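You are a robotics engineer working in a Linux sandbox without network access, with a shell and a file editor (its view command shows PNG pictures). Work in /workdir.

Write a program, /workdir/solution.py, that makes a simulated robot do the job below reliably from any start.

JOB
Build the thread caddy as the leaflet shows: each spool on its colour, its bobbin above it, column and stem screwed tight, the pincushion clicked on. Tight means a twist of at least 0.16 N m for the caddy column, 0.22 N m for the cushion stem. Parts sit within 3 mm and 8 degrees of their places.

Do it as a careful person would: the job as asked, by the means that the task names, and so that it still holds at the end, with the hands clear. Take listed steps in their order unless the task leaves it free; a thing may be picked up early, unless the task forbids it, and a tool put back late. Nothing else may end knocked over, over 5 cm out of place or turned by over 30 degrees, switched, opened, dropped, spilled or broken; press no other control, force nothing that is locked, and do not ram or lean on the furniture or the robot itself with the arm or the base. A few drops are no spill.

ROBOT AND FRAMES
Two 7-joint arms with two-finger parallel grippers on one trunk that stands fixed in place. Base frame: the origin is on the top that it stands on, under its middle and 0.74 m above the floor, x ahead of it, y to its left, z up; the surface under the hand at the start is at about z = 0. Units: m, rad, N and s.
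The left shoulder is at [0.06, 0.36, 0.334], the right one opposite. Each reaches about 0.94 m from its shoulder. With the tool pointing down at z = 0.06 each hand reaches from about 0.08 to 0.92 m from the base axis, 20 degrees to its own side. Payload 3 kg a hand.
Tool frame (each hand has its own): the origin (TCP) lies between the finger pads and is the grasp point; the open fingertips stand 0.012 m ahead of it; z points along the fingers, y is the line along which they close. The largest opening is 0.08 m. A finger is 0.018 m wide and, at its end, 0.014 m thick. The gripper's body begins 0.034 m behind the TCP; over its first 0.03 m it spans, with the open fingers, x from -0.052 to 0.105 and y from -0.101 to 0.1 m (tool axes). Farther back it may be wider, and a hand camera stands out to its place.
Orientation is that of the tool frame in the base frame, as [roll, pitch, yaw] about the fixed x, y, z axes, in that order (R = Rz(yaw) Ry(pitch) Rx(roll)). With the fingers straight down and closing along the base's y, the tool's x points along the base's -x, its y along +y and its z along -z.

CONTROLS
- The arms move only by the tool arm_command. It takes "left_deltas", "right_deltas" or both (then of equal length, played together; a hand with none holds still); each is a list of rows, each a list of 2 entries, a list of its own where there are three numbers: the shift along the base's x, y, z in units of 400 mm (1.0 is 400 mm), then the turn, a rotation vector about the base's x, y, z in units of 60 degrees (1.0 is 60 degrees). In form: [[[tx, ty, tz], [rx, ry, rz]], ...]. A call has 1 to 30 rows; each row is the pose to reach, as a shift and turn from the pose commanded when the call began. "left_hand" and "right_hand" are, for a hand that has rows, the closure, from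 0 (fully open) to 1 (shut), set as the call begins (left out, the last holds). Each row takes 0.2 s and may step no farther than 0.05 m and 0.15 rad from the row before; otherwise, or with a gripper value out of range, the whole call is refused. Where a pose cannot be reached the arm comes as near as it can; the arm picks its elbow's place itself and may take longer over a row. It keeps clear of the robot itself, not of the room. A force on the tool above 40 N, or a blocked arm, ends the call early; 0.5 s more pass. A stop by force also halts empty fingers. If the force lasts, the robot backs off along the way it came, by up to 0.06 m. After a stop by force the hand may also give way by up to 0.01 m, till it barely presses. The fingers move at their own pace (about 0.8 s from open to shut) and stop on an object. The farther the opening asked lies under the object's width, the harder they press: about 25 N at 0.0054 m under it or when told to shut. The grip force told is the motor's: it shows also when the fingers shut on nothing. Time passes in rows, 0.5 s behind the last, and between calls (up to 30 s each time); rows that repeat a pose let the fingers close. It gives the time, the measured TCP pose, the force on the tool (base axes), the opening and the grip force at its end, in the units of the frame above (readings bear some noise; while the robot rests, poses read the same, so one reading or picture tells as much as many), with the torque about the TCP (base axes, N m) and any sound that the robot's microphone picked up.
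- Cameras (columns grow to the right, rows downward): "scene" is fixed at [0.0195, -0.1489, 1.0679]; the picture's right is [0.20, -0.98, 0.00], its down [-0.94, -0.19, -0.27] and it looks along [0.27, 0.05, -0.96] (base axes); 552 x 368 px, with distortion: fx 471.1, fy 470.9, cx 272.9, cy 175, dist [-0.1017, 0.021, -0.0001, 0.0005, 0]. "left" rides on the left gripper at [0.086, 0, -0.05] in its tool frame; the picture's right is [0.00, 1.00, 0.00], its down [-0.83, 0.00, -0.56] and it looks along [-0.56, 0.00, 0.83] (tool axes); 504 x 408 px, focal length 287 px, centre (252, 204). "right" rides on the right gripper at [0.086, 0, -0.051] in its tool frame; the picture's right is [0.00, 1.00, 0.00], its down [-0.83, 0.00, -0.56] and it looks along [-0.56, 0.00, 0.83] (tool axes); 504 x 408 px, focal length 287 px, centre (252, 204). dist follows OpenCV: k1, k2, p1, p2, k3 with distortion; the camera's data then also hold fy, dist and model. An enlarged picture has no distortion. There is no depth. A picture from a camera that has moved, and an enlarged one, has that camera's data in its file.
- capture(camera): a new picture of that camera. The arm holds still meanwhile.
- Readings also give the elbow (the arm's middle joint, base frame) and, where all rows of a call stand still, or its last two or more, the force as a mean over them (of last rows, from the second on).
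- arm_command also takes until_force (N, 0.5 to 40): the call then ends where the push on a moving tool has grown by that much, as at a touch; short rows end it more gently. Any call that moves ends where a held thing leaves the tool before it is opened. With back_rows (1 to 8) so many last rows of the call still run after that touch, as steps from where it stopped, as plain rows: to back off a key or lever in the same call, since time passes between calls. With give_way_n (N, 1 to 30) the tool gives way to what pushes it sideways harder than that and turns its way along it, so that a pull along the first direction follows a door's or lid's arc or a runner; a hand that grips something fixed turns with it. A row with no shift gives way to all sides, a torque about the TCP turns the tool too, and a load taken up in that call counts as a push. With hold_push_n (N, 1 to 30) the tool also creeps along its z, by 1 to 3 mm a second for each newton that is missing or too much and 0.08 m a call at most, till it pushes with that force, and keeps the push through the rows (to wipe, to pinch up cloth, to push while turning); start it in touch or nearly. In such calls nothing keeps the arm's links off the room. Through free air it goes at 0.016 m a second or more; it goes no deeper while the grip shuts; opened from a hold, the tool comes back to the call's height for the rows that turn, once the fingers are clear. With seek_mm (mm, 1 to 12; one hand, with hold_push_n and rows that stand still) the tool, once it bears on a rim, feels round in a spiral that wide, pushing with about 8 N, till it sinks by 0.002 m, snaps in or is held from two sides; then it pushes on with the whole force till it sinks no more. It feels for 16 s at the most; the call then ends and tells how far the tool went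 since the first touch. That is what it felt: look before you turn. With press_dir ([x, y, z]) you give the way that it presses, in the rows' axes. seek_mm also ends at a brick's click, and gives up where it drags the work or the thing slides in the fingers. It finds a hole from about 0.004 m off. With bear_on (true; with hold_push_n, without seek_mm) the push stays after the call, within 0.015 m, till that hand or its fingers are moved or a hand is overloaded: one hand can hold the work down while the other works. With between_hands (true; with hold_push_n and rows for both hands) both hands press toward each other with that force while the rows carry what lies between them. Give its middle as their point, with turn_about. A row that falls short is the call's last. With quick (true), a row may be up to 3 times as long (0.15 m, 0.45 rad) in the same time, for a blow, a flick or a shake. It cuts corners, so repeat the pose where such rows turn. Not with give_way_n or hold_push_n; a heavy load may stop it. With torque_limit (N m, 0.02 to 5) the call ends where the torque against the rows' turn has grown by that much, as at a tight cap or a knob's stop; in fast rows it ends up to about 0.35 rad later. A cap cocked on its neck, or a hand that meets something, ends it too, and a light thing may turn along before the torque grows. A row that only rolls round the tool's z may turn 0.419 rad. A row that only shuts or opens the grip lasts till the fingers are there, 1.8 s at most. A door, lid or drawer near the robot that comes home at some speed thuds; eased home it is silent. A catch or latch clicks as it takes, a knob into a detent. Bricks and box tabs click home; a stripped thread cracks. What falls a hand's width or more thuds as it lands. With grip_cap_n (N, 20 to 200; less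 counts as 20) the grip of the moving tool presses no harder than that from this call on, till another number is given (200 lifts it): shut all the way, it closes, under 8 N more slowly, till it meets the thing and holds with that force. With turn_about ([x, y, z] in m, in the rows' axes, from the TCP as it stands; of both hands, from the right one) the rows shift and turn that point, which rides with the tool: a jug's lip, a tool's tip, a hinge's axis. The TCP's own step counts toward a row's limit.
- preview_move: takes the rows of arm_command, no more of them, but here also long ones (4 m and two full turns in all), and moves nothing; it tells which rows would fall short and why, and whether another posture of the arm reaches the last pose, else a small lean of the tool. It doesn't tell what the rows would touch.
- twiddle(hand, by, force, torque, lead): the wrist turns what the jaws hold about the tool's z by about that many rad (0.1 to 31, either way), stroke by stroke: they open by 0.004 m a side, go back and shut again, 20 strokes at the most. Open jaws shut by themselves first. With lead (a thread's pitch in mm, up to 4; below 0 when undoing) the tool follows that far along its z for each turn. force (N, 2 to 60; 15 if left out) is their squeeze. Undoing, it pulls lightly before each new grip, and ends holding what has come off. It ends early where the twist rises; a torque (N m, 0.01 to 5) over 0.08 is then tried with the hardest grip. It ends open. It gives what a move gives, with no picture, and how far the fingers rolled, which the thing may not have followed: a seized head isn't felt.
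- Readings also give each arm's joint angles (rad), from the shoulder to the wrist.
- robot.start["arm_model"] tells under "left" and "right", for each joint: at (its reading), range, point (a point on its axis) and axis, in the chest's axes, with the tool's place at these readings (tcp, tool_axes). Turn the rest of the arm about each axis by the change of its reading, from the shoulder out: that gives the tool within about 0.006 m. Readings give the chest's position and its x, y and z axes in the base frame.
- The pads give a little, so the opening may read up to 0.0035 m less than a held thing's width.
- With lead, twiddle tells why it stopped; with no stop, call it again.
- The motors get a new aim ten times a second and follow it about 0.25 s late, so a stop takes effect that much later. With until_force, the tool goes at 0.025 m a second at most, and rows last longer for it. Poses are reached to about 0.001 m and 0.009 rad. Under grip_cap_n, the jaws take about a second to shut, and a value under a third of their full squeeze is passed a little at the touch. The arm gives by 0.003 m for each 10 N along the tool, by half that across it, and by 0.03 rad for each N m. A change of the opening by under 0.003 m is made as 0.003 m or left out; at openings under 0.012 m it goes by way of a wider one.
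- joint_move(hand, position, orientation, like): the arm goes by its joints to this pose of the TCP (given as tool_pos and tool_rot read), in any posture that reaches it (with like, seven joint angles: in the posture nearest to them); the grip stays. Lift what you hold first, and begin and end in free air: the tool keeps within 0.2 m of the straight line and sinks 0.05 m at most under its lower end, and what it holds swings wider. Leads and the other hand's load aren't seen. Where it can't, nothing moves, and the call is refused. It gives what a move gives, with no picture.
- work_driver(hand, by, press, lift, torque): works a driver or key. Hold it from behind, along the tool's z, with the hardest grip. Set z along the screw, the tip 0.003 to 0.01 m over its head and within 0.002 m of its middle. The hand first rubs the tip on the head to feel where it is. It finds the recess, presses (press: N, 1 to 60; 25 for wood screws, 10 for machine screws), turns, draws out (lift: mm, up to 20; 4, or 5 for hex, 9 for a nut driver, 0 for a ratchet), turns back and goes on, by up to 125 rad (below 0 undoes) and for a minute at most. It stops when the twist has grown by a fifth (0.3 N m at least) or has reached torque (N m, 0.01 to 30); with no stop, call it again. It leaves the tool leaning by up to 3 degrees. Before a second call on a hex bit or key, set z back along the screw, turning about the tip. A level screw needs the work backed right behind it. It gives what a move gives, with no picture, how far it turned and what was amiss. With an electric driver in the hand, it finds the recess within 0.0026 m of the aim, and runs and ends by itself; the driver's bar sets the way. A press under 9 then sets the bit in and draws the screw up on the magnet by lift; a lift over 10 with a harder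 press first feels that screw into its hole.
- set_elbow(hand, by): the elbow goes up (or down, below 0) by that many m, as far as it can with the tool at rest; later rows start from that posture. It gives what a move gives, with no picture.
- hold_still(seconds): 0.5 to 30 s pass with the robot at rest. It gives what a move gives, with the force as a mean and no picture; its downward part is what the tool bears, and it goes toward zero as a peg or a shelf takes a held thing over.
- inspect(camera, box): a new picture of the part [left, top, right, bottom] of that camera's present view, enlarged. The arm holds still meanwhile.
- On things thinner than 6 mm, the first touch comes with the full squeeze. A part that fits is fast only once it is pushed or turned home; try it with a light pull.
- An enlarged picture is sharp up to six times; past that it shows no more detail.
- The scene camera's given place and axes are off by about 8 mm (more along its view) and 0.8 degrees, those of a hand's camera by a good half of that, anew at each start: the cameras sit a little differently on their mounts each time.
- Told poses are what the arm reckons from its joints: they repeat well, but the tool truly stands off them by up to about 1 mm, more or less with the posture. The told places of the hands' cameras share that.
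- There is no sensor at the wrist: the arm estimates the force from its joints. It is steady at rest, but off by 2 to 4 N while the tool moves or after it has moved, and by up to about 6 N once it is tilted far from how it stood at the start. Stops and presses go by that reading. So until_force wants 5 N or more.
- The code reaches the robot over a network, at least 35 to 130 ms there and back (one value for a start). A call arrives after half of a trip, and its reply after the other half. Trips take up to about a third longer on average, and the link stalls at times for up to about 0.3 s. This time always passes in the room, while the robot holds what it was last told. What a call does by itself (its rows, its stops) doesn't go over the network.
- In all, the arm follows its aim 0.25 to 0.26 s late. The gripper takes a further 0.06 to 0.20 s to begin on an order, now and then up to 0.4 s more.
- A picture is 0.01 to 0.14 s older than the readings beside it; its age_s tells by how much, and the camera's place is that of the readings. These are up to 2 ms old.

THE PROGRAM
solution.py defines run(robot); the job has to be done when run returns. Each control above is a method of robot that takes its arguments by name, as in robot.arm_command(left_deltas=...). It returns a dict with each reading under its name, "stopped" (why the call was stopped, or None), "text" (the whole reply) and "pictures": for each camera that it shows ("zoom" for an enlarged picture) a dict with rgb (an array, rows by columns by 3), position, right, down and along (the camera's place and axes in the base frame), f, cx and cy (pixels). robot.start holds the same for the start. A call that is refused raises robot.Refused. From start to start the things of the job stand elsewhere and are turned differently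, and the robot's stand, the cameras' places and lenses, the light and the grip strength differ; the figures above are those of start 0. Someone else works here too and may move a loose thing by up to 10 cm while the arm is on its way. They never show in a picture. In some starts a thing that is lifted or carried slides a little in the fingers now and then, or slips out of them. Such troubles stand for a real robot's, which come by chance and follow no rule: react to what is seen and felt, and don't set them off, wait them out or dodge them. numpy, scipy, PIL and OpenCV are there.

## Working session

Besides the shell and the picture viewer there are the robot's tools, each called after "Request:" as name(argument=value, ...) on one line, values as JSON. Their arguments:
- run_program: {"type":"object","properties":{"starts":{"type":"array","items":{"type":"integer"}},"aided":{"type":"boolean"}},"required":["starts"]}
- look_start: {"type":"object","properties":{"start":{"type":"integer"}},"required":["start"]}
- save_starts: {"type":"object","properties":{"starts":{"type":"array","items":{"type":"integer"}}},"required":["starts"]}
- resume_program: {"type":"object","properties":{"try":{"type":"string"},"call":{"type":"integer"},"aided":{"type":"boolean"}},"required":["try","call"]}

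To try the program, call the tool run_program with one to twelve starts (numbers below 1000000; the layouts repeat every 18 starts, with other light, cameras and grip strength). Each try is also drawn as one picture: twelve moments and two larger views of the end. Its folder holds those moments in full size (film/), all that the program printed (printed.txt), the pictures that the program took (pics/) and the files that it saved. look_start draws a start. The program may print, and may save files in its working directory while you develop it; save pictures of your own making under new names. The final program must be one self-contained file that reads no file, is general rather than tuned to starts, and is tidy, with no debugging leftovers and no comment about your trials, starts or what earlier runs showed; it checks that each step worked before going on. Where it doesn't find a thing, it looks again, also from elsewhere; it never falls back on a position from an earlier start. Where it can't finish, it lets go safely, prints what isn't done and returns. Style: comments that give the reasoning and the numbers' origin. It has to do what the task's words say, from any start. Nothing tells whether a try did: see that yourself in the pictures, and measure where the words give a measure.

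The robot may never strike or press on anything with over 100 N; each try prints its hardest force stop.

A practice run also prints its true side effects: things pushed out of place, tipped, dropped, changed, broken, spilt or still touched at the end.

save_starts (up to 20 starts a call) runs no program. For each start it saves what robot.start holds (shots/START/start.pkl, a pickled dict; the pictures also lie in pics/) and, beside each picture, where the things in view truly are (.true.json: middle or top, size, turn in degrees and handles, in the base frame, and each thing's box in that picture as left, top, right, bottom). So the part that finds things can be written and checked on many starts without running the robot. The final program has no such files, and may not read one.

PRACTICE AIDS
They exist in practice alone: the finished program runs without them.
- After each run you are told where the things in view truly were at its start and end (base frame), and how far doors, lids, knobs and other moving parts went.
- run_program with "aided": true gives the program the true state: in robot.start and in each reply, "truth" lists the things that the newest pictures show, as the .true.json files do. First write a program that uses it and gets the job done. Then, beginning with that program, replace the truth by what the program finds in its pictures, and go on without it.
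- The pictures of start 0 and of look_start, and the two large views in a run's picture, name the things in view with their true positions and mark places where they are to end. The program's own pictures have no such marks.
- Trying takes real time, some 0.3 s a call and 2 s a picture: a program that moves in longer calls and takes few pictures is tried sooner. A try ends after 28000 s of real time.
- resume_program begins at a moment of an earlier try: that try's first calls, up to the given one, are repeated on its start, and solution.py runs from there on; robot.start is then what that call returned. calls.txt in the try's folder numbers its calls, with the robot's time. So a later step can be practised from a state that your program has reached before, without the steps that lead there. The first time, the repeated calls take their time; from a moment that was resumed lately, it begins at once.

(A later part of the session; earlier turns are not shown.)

View /workdir/tmp/a.png

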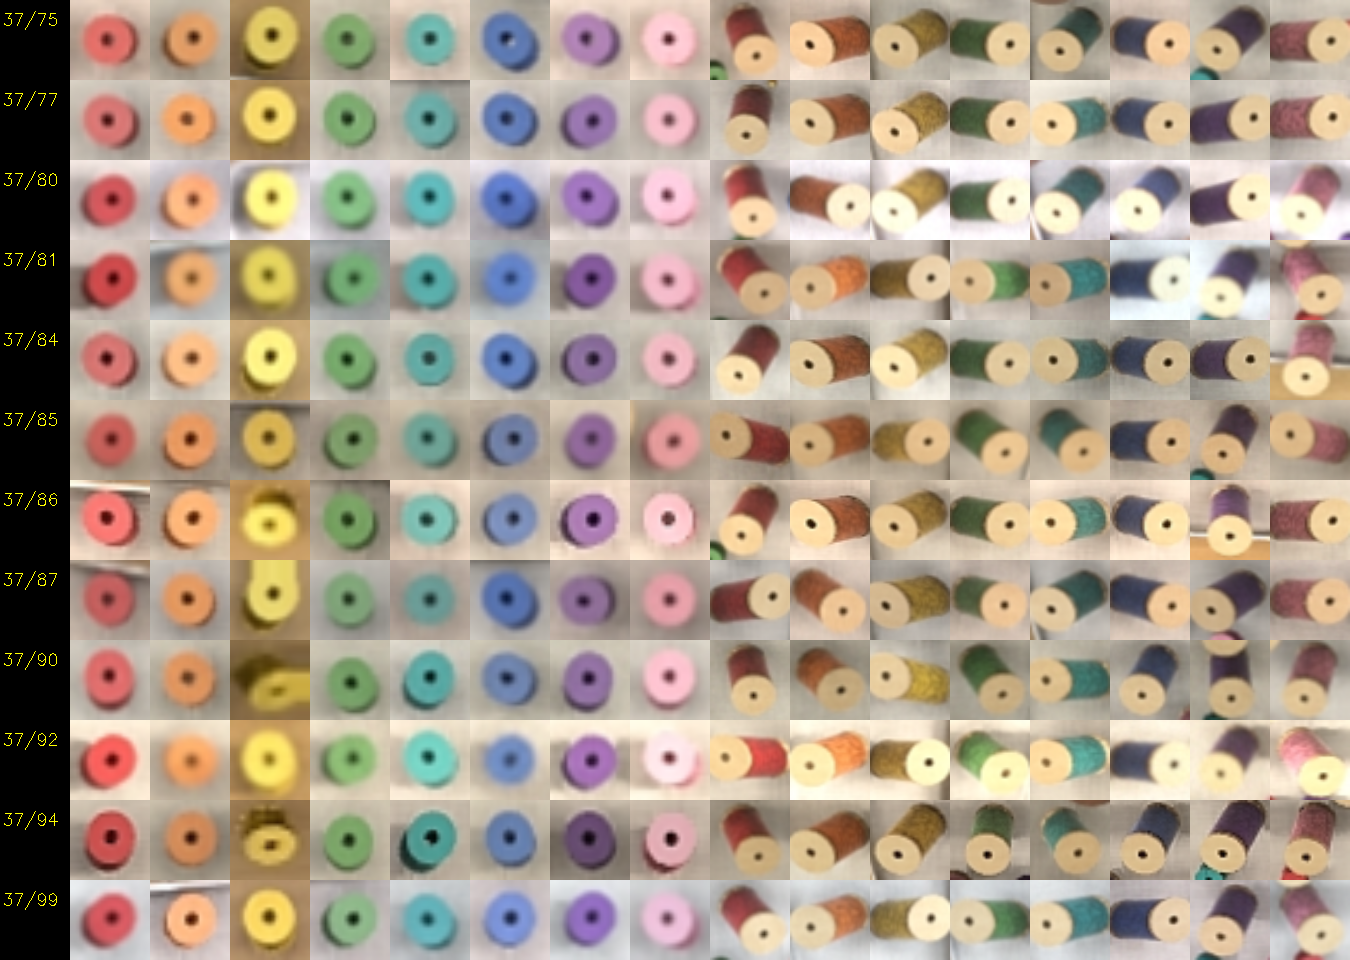

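```bash
cd /workdir/src; cat 00_head.py 30_find.py 50_scene.py
```

```text
"""Builds the thread caddy in the leaflet's order: column, five spools, their
bobbins, tier, stem, three spools, their bobbins, pincushion.

All parts are turned shapes, so one tool measures them all: the edges of a
part's model are fitted to an enlarged picture of a hand camera. A held part and
the pin that it goes on are measured by the same camera from the same place, so
the errors of the camera's mount and of the arm's reckoning cancel.
"""
import copy
import itertools
from contextlib import contextmanager, suppress
from dataclasses import dataclass, replace

import cv2
import numpy as np
from scipy.optimize import least_squares, linear_sum_assignment
from scipy.spatial.distance import cdist
from scipy.spatial.transform import Rotation

MM = 0.001
X, Y, Z = np.eye(3)
CORNERS = np.array(list(itertools.product((0, 1), repeat=3)))
HANDS = ("left", "right")


class Setback(Exception):
    """A step did not work out; the table is looked over and the step planned anew."""


class Detour(Setback):
    """A setback that disturbed nothing, so that planning anew is enough."""


# ---------------------------------------------------------------- geometry

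def spin(axis, angle):
    """Rotation matrix about a unit axis; one for each angle if given many."""
    k = np.array([[0, -axis[2], axis[1]], [axis[2], 0, -axis[0]], [-axis[1], axis[0], 0]])
    a = np.asarray(angle, float)[..., None, None]
    return np.eye(3) + np.sin(a) * k + (1 - np.cos(a)) * (k @ k)


def turn(vector):
    return Rotation.from_rotvec(vector).as_matrix()


def rotvec(matrix):
    return Rotation.from_matrix(matrix).as_rotvec()


def apply(matrix, vector):
    return (matrix @ np.asarray(vector)[..., None])[..., 0]


def flip(matrix):
    return np.swapaxes(matrix, -1, -2)


def dot(a, b):
    return np.einsum("...i,...i->...", a, b)


def norm(v):
    return np.sqrt(dot(v, v))


def unit(v):
    return v / np.maximum(norm(v), 1e-12)[..., None]


def wrap(angle):
    return (angle + np.pi) % (2 * np.pi) - np.pi


def bearing(v):
    return np.arctan2(v[1], v[0])


def toward(angle):
    return np.array([np.cos(angle), np.sin(angle), 0.0])


def at_height(point, z):
    return np.array([point[0], point[1], z])


def shortest_turn(a, b):
    """The least rotation that takes unit vector a to unit vector b."""
    axis = np.cross(a, b)
    if norm(axis) < 1e-9:
        axis = np.cross(a, X if abs(a[0]) < 0.9 else Y)
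    return spin(unit(axis), np.arccos(np.clip(a @ b, -1, 1)))


class Pose:
    """A place p and axes R (columns); a * b is b as seen from a's parent frame."""

    def __init__(self, p, R=None):
        self.p = np.array(p, float)
        self.R = np.eye(3) if R is None else np.array(R, float)

    def __mul__(self, other):
        return Pose(self.p + self.R @ other.p, self.R @ other.R)

    def __call__(self, points):
        return np.asarray(points) @ self.R.T + self.p

    def inverse(self):
        return Pose(-self.R.T @ self.p, self.R.T)

    def local(self, points):
        return (np.asarray(points) - self.p) @ self.R

    def shifted(self, by):
        return Pose(self.p + by, self.R)

    def nudged(self, six):
        """Shifted and turned about its own origin, in the parent's axes."""
        return Pose(self.p + six[:3], turn(six[3:]) @ self.R)

    def way_to(self, other):
        """The shift and turn that nudge it into the other pose."""
        return np.r_[other.p - self.p, rotvec(other.R @ self.R.T)]

    @property
    def axis(self):
        return self.R[:, 2]

    @property
    def lean(self):
        return np.arccos(np.clip(self.R[2, 2], -1, 1))

    @property
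    def lies(self):
        return abs(self.R[2, 2]) < 0.9


def hand_axes(heading, pitch=0.0):
    """Fingers down, the hand camera facing the heading; a positive pitch tips
    the fingers that way too, which lowers the camera."""
    return spin(Z, heading) @ spin(Y, np.pi - pitch)


# ---------------------------------------------------------------- finding things

def search(view, part, rests):
    """Hints (score, pose) where the part may rest in one of these attitudes, the best
    first. The picture is laid flat on the level of the part's top outline, where that
    outline has the same shape everywhere, and is correlated with it."""
    level = rests[0](part.middle if rests[0].lies else part.face * Z)[2]
    height = view.eye[2] - level
    size = max(0.5 * MM, 0.9 * height / view.f, part.radius / 45)
    corners = view.on_level(CORNERS[:4, 1:] * view.size, level)[:, :2]
    low = np.maximum(corners.min(0), view.eye[:2] - 1.4 * height)
    shape = ((np.minimum(corners.max(0), view.eye[:2] + 1.4 * height) - low) / size).astype(int)
    if shape.min() < 8:
        return []
    lens = np.array([[view.f, 0, view.centre[0]], [0, view.f, view.centre[1]], [0, 0, 1]])
    warp = lens @ view.camera.R.T @ np.c_[size * X, size * Y, np.r_[low, level] - view.eye]
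    smooth = cv2.GaussianBlur(view.log, (0, 0), max(0.1, 0.5 * size * view.f / height - 0.4))
    flat = cv2.warpPerspective(smooth, warp, tuple(shape), flags=cv2.INTER_LINEAR | cv2.WARP_INVERSE_MAP,
                               borderValue=(np.nan,) * 3)
    field, scores = np.nan_to_num(edge_field(flat)), []
    for rest in rests:
        points, tangents = part.edges(rest, 10 * Z, size / 2)
        on_level = np.abs(rest(points)[:, 2] - level) < 3.5 * MM
        points, tangents = rest(points[on_level])[:, :2], unit((tangents[on_level] @ rest.R.T)[:, :2])
        n = int(np.abs(points).max() / size) + 2
        cell = np.round(points / size).astype(int) + n
        stencil = np.zeros((2 * n + 1, 2 * n + 1, 2), np.float32)
        np.add.at(stencil, (cell[:, 1], cell[:, 0]), -doubled(tangents) / len(points))
        scores.append(cv2.matchTemplate(np.pad(field, ((n, n), (n, n), (0, 0))), stencil, cv2.TM_CCORR))
    best, which = np.max(scores, 0), np.argmax(scores, 0)
    apart = np.ones((int(part.radius / size) | 1,) * 2)
    peaks = np.argwhere((best == cv2.dilate(best, apart)) & (best > 0.2))
    if rests[0].lies:
        # Rims and the wood's grain have straight sides too, but no body between them that is unlike both neighbours.
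        across = np.array([np.cross(Z, rest.axis)[:2] for rest in rests])
        beside = 1.9 * part.radius / size * across[which[tuple(peaks.T)]]
        body, *sides = sample(cv2.blur(np.nan_to_num(flat), (5, 5)), [peaks[:, ::-1] + k * beside for k in (0, -1, 1)])
        peaks = peaks[norm(sides - body).min(0) > 0.35]
    peaks = peaks[np.argsort(-best[tuple(peaks.T)])[:60]]
    return [(best[i, j], rests[which[i, j]].shifted(np.r_[low + size * np.array([j, i]), 0])) for i, j in peaks]


def support(views, part, pose, others):
    """The agreement of the better half of the views that show enough of the part."""
    scores = np.array([agreement(v, part, pose, others) for v in views])
    scores = np.sort(scores[scores != 0])[::-1]
    return scores[:len(scores) // 2 + 1].mean() if len(scores) else 0.0


def confirm(views, part, pose, others):
    """Refines a rough pose in all the views that show it; gives its support and the pose."""
    showing = [v for v in views if v.shows(pose(part.middle)[None])[0]]
    near = [o for o in others if norm(o.pose.p - pose.p) < 0.2]
    pose = fit(showing, part, pose, [4 * MM, 4 * MM, 2 * MM, 0, 0, 0.15], near, window=3 * MM)
    return support(showing, part, pose, near), pose


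def find(views, part, rests, others, count=1, possible=lambda point: True):
    """The best borne-out poses (support, pose) of things of this shape, at possible places clear of the others."""
    def hints(view):
        for score, pose in search(view, part, rests):
            middle = pose(part.middle)
            if possible(middle) and not any(o.covers(middle) for o in others):
                if not pose.lies or view.shows(middle[None], others)[0]:
                    yield score, pose

    clusters, likeliest = [], [hint for view in views for hint in itertools.islice(hints(view), 2 * count + 4)]
    for score, pose in sorted(likeliest, key=lambda hint: -hint[0]):
        near = [c for c in clusters if norm(c[1](part.middle) - pose(part.middle)) < part.radius / 2]
        if near:
            near[0][0] += score
        else:
            clusters.append([score, pose])
    found = []
    for _, pose in sorted(clusters, key=lambda c: -c[0])[:count + 5]:
        found.append(confirm(views, part, pose, others))
    found.sort(key=lambda f: -f[0])
    middles = [pose(part.middle) for _, pose in found]
    return [f for i, f in enumerate(found) if all(norm(middles[i] - m) > part.radius for m in middles[:i])][:count]


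def upright(yaws=(0,), z=0.002):
    return [Pose(z * Z, spin(Z, yaw)) for yaw in yaws]


def standing(part):
    return upright(np.radians(np.arange(0, 120, 8)) if part.keyed else (0,))


def fallen(part):
    """The ways in which it can lie on its side. It rests on its two widest
    rings, so the stem's cap lifts its axis by 8 degrees."""
    if part.kind in ("tier", "cushion"):
        return []
    slope, yaws = (0.14 if part.kind == "stem" else 0.0), np.radians(np.arange(0, 180 if part.colour else 360, 10))
    poses = [Pose(0 * Z, spin(Z, yaw) @ spin(Y, np.pi / 2 - slope)) for yaw in yaws]
    return [resting(part, pose.shifted(-pose(part.middle)), 0.002) for pose in poses]


def resting(part, pose, level):
    return pose.shifted((level - pose(part.skin)[:, 2].min()) * Z)


def tint(views, whites, points, normals, others=()):
    """The median colour at points of a surface, from the views that face them well enough; or None. It is
    taken against each camera's white and scaled so that brightness drops out. Overexposed pixels are a last resort."""
    rgb, sound = [np.zeros((0, 3))], []
    for view in views:
        facing = points[dot(unit(view.eye - points), normals) > 0.3]
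        colours = view.colours(facing[view.shows(facing, others)])
        rgb.append(colours / whites[view.hand])
        sound.extend(colours.max(1) < 250)
    rgb = np.vstack(rgb)[sound] if sum(sound) >= 8 else np.vstack(rgb)
    return np.median(rgb / (rgb.max(1, keepdims=True) + 1), 0) if len(rgb) else None


def thread_tint(views, whites, part, others):
    """A spool shows its colour only on its side; a bobbin's ends have it too."""
    heights = (0.5,) if part.kind == "bobbin" else (0.32, 0.44, 0.56, 0.68)
    points = np.vstack([circle(part.radius - 0.6 * MM, h * part.length) for h in heights])
    normals = unit(points * [1, 1, 0])
    if part.kind == "bobbin":
        points = np.vstack([points, *(circle(6.7 * MM, h, 16) for h in (0, part.length))])
        normals = np.vstack([normals, np.repeat([-Z, Z], 16, 0)])
    return tint(views, whites, part.pose(points), normals @ part.pose.R.T, others)


def unlike(rgb, colour):
    """How unlike a tint is to a colour, in squared scatters; sheen scatters the saturation by 0.08.
    It is capped at 7 scatters, so that one stray tint can't shift others to their neighbours' names."""
    if rgb is None:
        return 0.0
    chroma, (hue, scatter, saturation) = rgb @ np.exp(2j * np.pi / 3 * np.arange(3)), COLOURS[colour]
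    off = (np.angle(chroma, deg=True) - hue + 180) % 360 - 180
    return min(np.hypot(off / scatter, (abs(chroma) - saturation) / 0.08), 7) ** 2


def by_dots(views, whites, pose, pegs):
    """A base or tier fits its outline at several turns; the dots' colours tell the right one."""
    tints = [tint(views, whites, pose(at + circle(8 * MM, 0)), Z) for at in pegs.values()]
    misfit = [sum(map(unlike, tints[k:] + tints[:k], pegs)) for k in range(len(pegs))]
    return pose * Pose(0 * Z, spin(Z, 2 * np.pi * np.argmin(misfit) / len(pegs)))


def calibrate(views, base):
    """The error of a hand camera's mount, from its pictures of the base: the shift
    and turn for which they all show the base in one place. Also gives that place."""
    sightings = []
    for view in views:
        for score, pose in search(view, base, [Pose(0 * Z, base.pose.R)])[:1]:
            if score > 0.45 and norm(pose.p - base.pose.p) < 0.04:
                pose = fit([view], base, pose, [0.01, 0.01, 0.01, 0.02, 0.02, 0.05], window=3 * MM)
                if agreement(view, base, pose) > 0.55:
                    sightings.append((view, match(view, base, pose, 0.5 * MM)))

    def errors(x):
        # A view is good to a thousandth of its distance; the task gives the mounts' errors as 5 mm and 0.5 degrees.
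        pose = base.pose.nudged(np.r_[x[6:9], 0, 0, x[9]])
        for view, _ in sightings:
            view.set_mount(x[:6])
        seen = [misses(view, pose, m) * np.sqrt(6 / len(m[0])) / (0.001 * norm(view.told.p - base.pose.p))
                for view, m in sightings]
        return np.concatenate([*seen, x[:3] / (5 * MM), x[3:6] / 0.009, [pose.p[2] / (0.5 * MM)]])

    x = least_squares(errors, np.zeros(10), x_scale=1e-3).x
    for view in views:
        view.set_mount(x[:6])
    return x[:6], base.pose.nudged(np.r_[x[6:9], 0, 0, x[9]])


# ---------------------------------------------------------------- what stands on the table

TRAY_FLOOR = 0.004
LARGE_FIRST = ("tier", "stem", "column", "cushion", "spool", "bobbin")  # a large part's detail can pass for a small one
FOUND = 0.5  # support; a part that is there has 0.55 to 0.9, a chance likeness seldom over 0.45
# The robot's own fixed parts: its post with foot, cross bar and head, and the arms' pedestals.
POST = np.vstack([as_balls(Solid([(60, 0), (60, 70)]).skin(0.01)),
                  as_balls(np.linspace((-0.1, 0, 0.1), (0.06, 0, 0.1), 9), 0.04),
                  as_balls(np.linspace((-0.01, 0, 0.12), (-0.14, 0, 0.65), 19), 0.045),
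                  as_balls(np.linspace((-0.2, 0, 0.75), (-0.05, 0, 0.85), 3), 0.13)])
PEDESTAL = np.vstack([as_balls(Solid([(78, 0), (78, 140), (62, 165), (62, 330)], at=(0.004, 0.006, 0)).skin(0.01)),
                      as_balls(np.array(list(itertools.product(np.linspace(-0.15, 0.01, 17), (-0.087, 0.087),
                                                               (0.008, 0.02)))), 0.008),
                      as_balls(np.linspace((-0.1, 0, 0.03), (-0.03, 0, 0.05), 5), 0.07)])
# Room that the hands leave free, in a tray's axes: behind the left one for the leaflet
# (A3, leaning back at 60 degrees), beside the right one for the heap of cloth.
LEAFLET_ROOM = np.array([(0.15 + 0.5 * s + max(0, s - 0.3), y, 0.87 * min(s, 0.3))
                         for s in np.arange(0, 0.4, 0.012) for y in np.arange(-0.26, 0.35, 0.015)])
CLOTH_ROOM = Solid([(125, 0), (115, 30), (65, 115)], at=(0.105, -0.28, 0)).skin(0.012)
# In the axes of the base as it is laid out: the table's corners, the edge of the counter beyond it (20 mm
# higher), and the room of the machines on that. They are up to 0.35 m high and at its ends reach its edge.
TABLE = np.array([(-0.45, -0.68), (0.46, 0.58)])
COUNTER_EDGE = np.array([(x, y, 0.015) for x in (0.5, 0.52, 0.54) for y in np.arange(-0.8, 0.2, 0.02)])
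MACHINE_ROOM = np.array([(x, y, z) for x in (0.62, 0.7, 0.85) for y in np.arange(-1.0, 0.7, 0.08)
                         for z in (0.05, 0.135, 0.22) if x > 0.65 or not -0.56 < y < 0.16])


class Scene:
    def __init__(self, start):
        self.base = Part("base")
        self.base.fitted = True
        column = Part("column", None, self.base, BASE_TOP * Z, 0.009)
        self.tier = Part("tier", None, column, COLUMN_TOP * Z, 0.034)
        stem = Part("stem", None, self.tier, HUB_TOP * Z, 0.008)
        cushion = Part("cushion", None, stem, CUSHION_SEAT * Z, 0.0065)

        def threads(anchor, pegs):
            return [Part(kind, colour, anchor, pegs[colour] + z * Z, PEG_LENGTH - z)
                    for kind, z in (("spool", 0), ("bobbin", SPOOL_LENGTH)) for colour in reversed(pegs)]

        self.parts = [column, *threads(self.base, LOWER), self.tier, stem, *threads(self.tier, UPPER), cushion]
        self.trays, self.fixed = [], POST
        self.pedestals = np.vstack([PEDESTAL + np.r_[Chain(start, hand).shoulder[:2], 0, 0] for hand in HANDS])
        self.whites = dict.fromkeys(HANDS, np.ones(3))  # how each camera sees the trays; its colour cast stays the same
        self.table = None  # the base's pose in the first survey, from which the table is reckoned

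    def things(self, but=None):
        return [p for p in (self.base, *self.parts) if p.pose is not None and p is not but]

    def near(self, point, but=None):
        """The things that could cover this point from a camera."""
        return [p for p in self.things(but) if norm((p.pose.p - point)[:2]) < 0.15 + p.radius]

    def balls(self, but=None):
        return np.vstack([self.fixed, *(as_balls(p.pose(p.skin)) for p in self.things(but) + self.trays)])

    def floor(self, point):
        inside = any(np.all(np.abs(t.pose.local(point)[:2]) < Rim.half) for t in self.trays)
        return TRAY_FLOOR if inside else 0.0

    def in_the_open(self, point):
        """Whether the point is on the table, with nothing fixed around or above it."""
        at, fixed = self.table.local(point)[:2], np.vstack([self.fixed, self.pedestals])
        covered = norm((fixed[:, :3] - point)[:, :2]) < fixed[:, 3] + 8 * MM
        return np.all(at > TABLE[0]) and np.all(at < TABLE[1]) and not covered.any()

    @property
    def top_disc(self):
        return self.tier if self.tier.fitted else self.base

    @property
    def safe_level(self):
        """Hands travel above every loose part, since someone may have moved one."""
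        if not self.table:
            return 0.29  # the leaflet is the tallest thing
        return max((p.skin[:, 2].max() for p in self.parts if not p.fitted), default=0.05)

    def assembly(self, piece):
        """A piece of the caddy with all that is fitted on it, as one part."""
        whole = piece.at(piece.pose)
        whole.solids = [solid.moved(piece.pose.local(p.pose(solid.at)))
                        for p in self.things() if p.fitted and p.rests_on(piece) for solid in p.solids]
        return whole

    def move_caddy(self, piece, pose):
        """Takes a new measure of one piece of the caddy. All of it shifts along; what rests on the piece turns too."""
        old = piece.pose
        turned = spin(Z, bearing(pose.R[:, 0]) - bearing(old.R[:, 0]))
        for part in self.things():
            if part.fitted:
                R = turned if part.rests_on(piece) else np.eye(3)
                part.pose = Pose(pose.p + R @ (part.pose.p - old.p), R @ part.pose.R)

    def find_caddy(self, views):
        """Finds the caddy by its top disc, in the one view that shows it best: until the cameras are
        calibrated, views don't agree. If spools hide the dots, it is taken to have turned the least."""
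        disc = self.top_disc
        disc.pose = disc.pose or Pose(0 * Z)
        pegs, whole = UPPER if disc is self.tier else LOWER, self.assembly(disc)
        turns = np.arange(-1, 1, 0.08) * np.pi / len(pegs)
        rests = upright(bearing(disc.pose.R[:, 0]) + turns, disc.pose.p[2])
        found = [(score * view.shows(pose(disc.skin)).mean(), pose, view)
                 for view in views for score, pose in find([view], whole, rests[::2], [])]
        _, pose, view = max(found, key=lambda f: f[0], default=(0, disc.pose, views[0]))
        pose = max((Pose(pose.p, rest.R) for rest in rests), key=lambda p: agreement(view, whole, p))
        score, pose = confirm([view], whole, pose, [])
        if score < FOUND:
            raise Setback(f"the {disc.name} is not to be seen")
        if not any(p.fitted and p.colour and p.anchor is disc for p in self.parts):
            pose = by_dots(views, self.whites, pose, pegs)
        self.move_caddy(disc, Pose(at_height(pose.p, disc.pose.p[2]), pose.R))

    def check(self, views):
        """Measures the caddy and the loose parts again, and forgets the places of those that are gone."""
        disc = self.top_disc
        score, pose = confirm(views, self.assembly(disc), disc.pose, [p for p in self.things() if not p.fitted])
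        if score > FOUND:
            self.move_caddy(disc, Pose(at_height(pose.p, disc.pose.p[2]), pose.R))
        else:
            self.find_caddy(views)
        for part in self.things():
            if not (part.fitted or part.on_pin):
                score, pose = confirm(views, part, part.pose, self.things(part))
                part.pose = Pose(at_height(pose.p, part.pose.p[2]), pose.R) if score > FOUND else None

    def find_parts(self, views):
        """Finds the parts as they are laid out, standing clear of each other. Doubtful ones get a close look later."""
        for kind in LARGE_FIRST:
            wanted, others = [p for p in self.parts if p.kind == kind], self.things()
            found = find(views, wanted[0], standing(wanted[0]), others, len(wanted) + 1, self.in_the_open)
            # Plain round outlines need more support: a few other things have one like them.
            least = {"cushion": 0.75, "bobbin": 0.58}.get(kind, FOUND)
            self.assign(views, wanted, [pose for score, pose in found
                                        if score > least and not any(o.covers(pose.p, 6 * MM) for o in others)])

    def hunches(self, views, wanted):
        """Poses, standing or fallen, in which these parts of one kind may be; the likeliest first."""
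        part = wanted[0]
        found = [f for rests in (standing(part), fallen(part)) if rests
                 for f in find(views, part, rests, self.things(), len(wanted) + 3, self.in_the_open)]
        return [resting(part, pose, self.floor(pose(part.middle)))
                for score, pose in sorted(found, key=lambda f: -f[0]) if score > 0.2]

    def assign(self, views, wanted, poses):
        """Gives newly found poses to these missing parts of one kind."""
        for pose, part in zip(poses, wanted):
            pose = resting(part, pose, self.floor(min(pose(part.skin), key=lambda point: point[2])))
            part.pose = by_dots(views, self.whites, pose, UPPER) if part.keyed else pose
        if poses and wanted[0].colour:
            self.match_colours(views, wanted)

    def match_colours(self, views, wanted):
        """Takes the tints of the wanted parts that were found. Colours are told best side by side,
        so all loose ones of that kind then trade their records until the names fit the tints."""
        found = [p for p in wanted if p.pose]
        for part in found:
            part.tint = thread_tint(views, self.whites, part, self.near(part.pose.p, part))
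        earlier = [p for p in self.things() if p.kind == found[0].kind and not (p.fitted or p.on_pin or p in found)]
        records, parts = [(p.pose, p.tint) for p in found + earlier], wanted + earlier
        for part in parts:
            part.pose = None
        for i, j in zip(*linear_sum_assignment([[unlike(seen, p.colour) for p in parts] for _, seen in records])):
            parts[j].pose, parts[j].tint = records[i]

    def find_surroundings(self, views):
        """Finds the trays, fences off what stands around them, and takes their floors for white.
        The leaflet's print can pass for a tray, but only the trays flank the base."""
        self.table = self.base.pose
        self.fixed = np.vstack([POST, as_balls(self.table(COUNTER_EDGE), 0.015),
                                as_balls(self.table(MACHINE_ROOM), 0.15)])
        tray, yaw = Part("tray"), bearing(self.base.pose.R[:, 0])
        found = find(views, tray, upright(yaw + np.radians(np.arange(-25, 26, 2.5)), 0), [self.base], 4)
        for side, room in ((1, LEAFLET_ROOM), (-1, CLOTH_ROOM)):
            for score, pose in found:
                ahead, beside, _ = self.base.pose.local(pose.p)
                if score > 0.6 and abs(ahead) < 0.2 and 0.15 < side * beside < 0.45:
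                    self.trays.append(tray.at(Pose(at_height(pose.p, 0), pose.R)))
                    self.fixed = np.vstack([self.fixed, as_balls(pose(room), 3 * MM)])
                    break
        floors = np.reshape([t.pose(lattice(0.11, 0.02 * X, 0.02 * Y) + TRAY_FLOOR * Z) for t in self.trays], (-1, 3))
        for hand in HANDS:
            if (white := tint([v for v in views if v.hand == hand], {hand: 1}, floors, Z)) is not None:
                self.whites[hand] = white
```

```bash
cd /workdir/src; cat 60_arm.py
```

```text
# ---------------------------------------------------------------- moving an arm

CAMERA, CAMERA_AXIS = np.array([0.086, 0, -0.05]), np.array([-0.56, 0, 0.83])  # in tool axes
# High up on its own side, where it is in no picture and in nobody's way. The shoulder
# itself faces the table's middle, so that its wide housing stands across the way there.
PARKED = np.array([0.65, -0.2, -1.55, 1.0, -0.2, 2.1, -0.8])
HAND_KEEPS, LINK_KEEPS = 0.017, 0.008  # the robot stops about this far short of itself
ELBOW_PLAY = 0.02  # elbow and forearm are squarer than balls, and in rows the arm picks its elbow's place itself
TOUCH = 7  # N; the force reading is off by up to 4 N while the arm moves


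class Space:
    """What an arm has to keep clear of: the things on the table, and the robot with its other arm."""

    def __init__(self, arm, other_posture=PARKED, but=None):
        self.chain, self.things = arm.chain, arm.scene.balls(but)
        hand = [*arm.other.chain.pose(other_posture)((0.02, 0, -0.07)), 0.115]
        self.robot = np.vstack([arm.scene.pedestals, arm.other.chain.balls(other_posture), hand])

    def room(self, q, boxes, floor=-1.0):
        """A posture's least clearances from the things, and from the robot beyond what it keeps anyway."""
        tool, links = self.chain.pose(q), self.chain.balls(q)
        padded = np.vstack([links[7:-3] + (0, 0, 0, ELBOW_PLAY), links[-3:]])
        things = min(clearance(tool, boxes, self.things, floor), gap_between(padded, self.things),
                     (padded[:, 2] - padded[:, 3]).min())
        robot = min(clearance(tool, boxes, np.vstack([self.robot, links[:7]])) - HAND_KEEPS,
                    gap_between(links[7:], self.robot) - LINK_KEEPS)
        return np.array([things, robot])


class Arm:
    def __init__(self, robot, hand, readings, scene):
        self.robot, self.hand, self.readings, self.scene = robot, hand, readings, scene
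        self.chain = Chain(robot.start, hand)
        self.other = None
        self.mount = np.zeros(6)
        self.first_tool = self.tool
        self.load = self.hold = None  # the held part, and its pose in tool axes
        self.aim = self.tool  # the pose last commanded, from which rows count
        self.shunned = []  # tool poses that it set out for without success
        self.heard = ""  # the sounds since it last gripped something

    def call(self, control, **arguments):
        try:
            reply = getattr(self.robot, control)(**arguments)
        except self.robot.Refused as refusal:
            raise Setback(f"{control} was refused: {refusal}") from None
        self.readings.update(reply)
        self.heard += reply["text"].partition("heard:")[2]
        return reply

    def read(self, name):
        return np.array(self.readings[f"{self.hand}_{name}"], float)

    @property
    def tool(self):
        return Pose(self.read("tool_pos"), Rotation.from_euler("xyz", self.read("tool_rot")).as_matrix())

    @property
    def q(self):
        return self.read("joint angles")

    @property
    def gap(self):
        return float(self.read("finger_gap"))

    @property
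    def carried(self):
        """The load where it is now, as a list of one or none."""
        return [self.load.at(self.tool * self.hold)] if self.load else []

    def boxes(self):
        """The hand and its load."""
        boxes = hand_boxes(self.gap)
        return boxes if self.load is None else np.vstack([boxes, load_box(self.load, self.hold)])

    def misgiving(self, tool):
        """A cost of up to 2 for each time that it failed at a tool pose like this one."""
        return sum(max(0, 2 - 4 * norm(rotvec(tool.R @ t.R.T))) for t in self.shunned if norm(tool.p - t.p) < 0.03)

    @contextmanager
    def attempt(self, tool):
        """If the way to this tool pose ends in a setback, the pose is shunned from then on."""
        self.shunned.append(tool)
        yield
        self.shunned.pop()

    def check_grip(self):
        if self.load and self.gap < 0.4 * thickness(self.load, self.hold):
            part, self.load = self.load, None
            raise Setback(f"the {part.name} is not in the fingers")

    # ---- short, straight moves

    def deltas(self, poses):
        return {f"{self.hand}_deltas": [[((pose.p - self.aim.p) / 0.4).tolist(),
                                         (rotvec(pose.R @ self.aim.R.T) / (np.pi / 3)).tolist()] for pose in poses]}

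    def rows(self, poses, **options):
        """Goes through the poses in one call. Tells whether it reached the last."""
        stopped = self.call("arm_command", **self.deltas(poses), **options)["stopped"]
        reached = not stopped and norm(poses[-1].p - self.tool.p) < 4 * MM
        self.aim = poses[-1] if reached else self.tool
        return reached

    def line(self, pose, step=0.025):
        way = self.aim.way_to(pose)
        n = int(np.clip(np.ceil(max(norm(way[:3]) / step, norm(way[3:]) / 0.08)), 1, 30))
        return [self.aim.nudged(k / n * way) for k in range(1, n + 1)]

    def check_way(self, poses):
        """An arm that can't follow its rows strays from them, which it must not do among the parts."""
        if "fall short" in self.call("preview_move", **self.deltas(poses))["text"]:
            raise Detour(f"the {self.hand} arm would fall short")

    def go(self, poses):
        if not self.rows(poses):
            raise Setback(f"the {self.hand} arm was stopped: {self.readings['stopped'] or 'it fell short'}")

    def move(self, pose):
        self.go(self.line(pose))

    def settle(self, pose):
        """A move ends within a millimetre; the joints' friction decides where. Another try may do better."""
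        for _ in range(4):
            self.move(pose)
            if norm((pose.p - self.tool.p)[:2]) < 0.5 * MM:
                break
            self.aim = Pose(0.5 * (self.aim.p + self.tool.p), self.aim.R)

    def feel(self, pose, step=0.005):
        """Goes down toward the pose until it touches something, and gives the height that is
        left. A stop counts as a touch only if a second try gets no farther."""
        for _ in range(4):
            start, before = self.aim, self.tool.p[2]
            self.rows(self.line(pose, step), until_force=TOUCH)
            if not self.readings["stopped"]:
                self.aim = pose  # also if the arm gives under a last, light touch
                break
            # After a stop the commanded pose lies on the line, as far along as the tool got.
            way = start.way_to(pose)
            self.aim = start.nudged(way * np.clip((self.tool.p[2] - start.p[2]) / min(way[2], -1e-6), 0, 1))
            self.check_grip()
            if before - self.tool.p[2] < 1.5 * MM:
                break
        return self.tool.p[2] - pose.p[2]

    def descend(self, pose):
        """Comes down among the parts by feel, for someone may just have moved one under the hand."""
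        if self.feel(pose) > 2.5 * MM:
            raise Setback(f"the {self.hand} hand met something on its way down")

    def press(self, force):
        """Pushes straight down for 2 s; the push stays on."""
        self.call("arm_command", **self.deltas([self.aim] * 10), hold_push_n=force, press_dir=[0, 0, -1])
        self.aim = Pose(at_height(self.aim.p, self.tool.p[2]), self.aim.R)

    def rise(self):
        """Straight up, until the hand and its load are clear of everything or the arm is at its end."""
        boxes, things = self.boxes(), self.scene.balls()
        poses = [self.aim.shifted(rise * Z) for rise in np.arange(0, 0.25, 0.01)]
        free = next((p for p in poses if clearance(p, boxes, things, self.scene.safe_level) > 0.014), poses[-1])
        if free is not poses[0]:
            self.rows(self.line(free, 0.025))

    def set_gap(self, gap):
        self.rows([self.aim], **{f"{self.hand}_hand": float(np.clip(1 - gap / 0.08, 0, 1))})

    # ---- long moves

    def free_route(self, goal):
        """A way through joint space: the direct one, else a higher one, else a roundabout one."""
        space, boxes, start = Space(self, self.other.q), self.boxes(), self.q

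        def room(q):
            return space.room(q, boxes, self.scene.safe_level)

        def free(*route):
            return all(np.all(room(q) > margin) for q in divide(route, 0.04))

        # The ends may be tight, but the way between them is no tighter, and it never touches.
        margin = np.clip(np.minimum(room(start), room(goal)) - 2 * MM, (1 * MM, -1), (0.018, 0.01))
        if free(start, goal):
            return [start, goal]
        for rise in (0.04, 0.08, 0.14, 0.22):
            ends = [self.chain.follow(q, self.chain.pose(q).shifted(rise * Z)) for q in (start, goal)]
            route = [start, *(q for q in ends if q is not None), goal]
            if free(*route):
                return route
        route = roundabout(start, goal, free, self.chain.low + 0.1, self.chain.high - 0.1)
        if route is None:
            raise Detour(f"no free way for the {self.hand} arm")
        return route

    def travel(self, goal):
        """Goes to a posture by a way that is clear of everything known, in hops so short that the
        robot's own path stays close to it. If the arm takes up another posture, the rest is planned anew."""
        self.rise()
        for _ in range(5):
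            for q in divide(self.free_route(goal), 0.8):
                self.hop(q)
                if np.abs(self.q - q).max() > 0.3:
                    break
            if norm(q - goal) < 1e-6:
                return
        raise Detour(f"the {self.hand} arm does not keep to its way")

    def hop(self, q):
        pose = self.chain.pose(q)
        try:
            reply = self.call("joint_move", hand=self.hand, position=pose.p.tolist(), like=q.tolist(),
                              orientation=Rotation.from_matrix(pose.R).as_euler("xyz").tolist())
        except Setback:
            # joint_move keeps a hand's width from the robot's own parts; rows may come nearer.
            poses = [self.chain.pose(between) for between in divide([self.q, q], 0.025)]
            for i in range(0, len(poses), 30):
                self.check_way(poses[i:i + 30])
                self.go(poses[i:i + 30])
            return
        self.aim = self.tool if reply["stopped"] else pose
        if reply["stopped"]:
            raise Setback(f"the {self.hand} arm was stopped: {reply['stopped']}")

    def park(self):
        if np.abs(self.q - PARKED).max() > 0.2:
            self.travel(PARKED)

    # ---- the hand's camera

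    def view_from(self, tool):
        """The camera at this tool pose, for telling what it would show; the picture in it is the first one."""
        view = View(self.robot.start["pictures"][self.hand], self.hand, tool, self.gap, np.zeros(6))
        view.told = tool * self.first_tool.inverse() * view.told
        view.set_mount(self.mount)
        return view

    def look(self, points=None):
        """The whole picture, or one enlarged round these points."""
        if points is None:
            picture = self.call("capture", camera=self.hand)["pictures"][self.hand]
        else:
            view = self.view_from(self.tool)
            low, high = (np.clip(end(view.project(points), 0), 0, view.size) for end in (np.min, np.max))
            # Pixels finer than 0.16 mm would only show how the parts differ from their models.
            least = max(1 / 6, 0.16 * MM / view.pixel_size(points).min())
            half = view.size / 2 * min(1, max(least, *(high - low + 12) / view.size))
            centre = np.clip((low + high) / 2, half, view.size - half)
            box = np.round(np.r_[centre - half, centre + half]).astype(int).tolist()
            picture = self.call("inspect", camera=self.hand, box=box)["pictures"]["zoom"]
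        return View(picture, self.hand, self.tool, self.gap, self.mount)


def divide(route, step):
    """Postures along a route, at most `step` rad apart; the light last joint may turn thrice as far."""
    for a, b in zip(route, route[1:]):
        n = int(np.ceil(np.abs((b - a) / [1, 1, 1, 1, 1.5, 1.5, 3]).max() / step - 1e-6))
        yield from (a + (b - a) * k / n for k in range(1, n + 1))


def roundabout(start, goal, free, low, high):
    """Grows random trees of free ways from both ends until they meet, then cuts the corners."""
    dice, trees = np.random.default_rng(0), ([[start]], [[goal]])
    for k in range(2000):
        tree, facing = trees[k % 2], trees[1 - k % 2]
        way = tree[dice.integers(len(tree))]
        way = [*way, np.clip(way[-1] + 0.25 * dice.normal(size=7), low, high)]
        if free(*way[-2:]):
            tree.append(way)
            rest = min(facing, key=lambda other: norm(other[-1] - way[-1]))
            if free(way[-1], rest[-1]):
                route = way + rest[::-1] if tree is trees[0] else rest + way[::-1]
                kept = [0]
                while kept[-1] < len(route) - 1:
                    ahead = range(len(route) - 1, kept[-1] + 1, -1)
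                    kept.append(next((i for i in ahead if free(route[kept[-1]], route[i])), kept[-1] + 1))
                return [route[i] for i in kept]
    return None


def load_box(part, hold):
    points = hold(part.skin)
    return np.array([[points.min(0), points.max(0)]])
```

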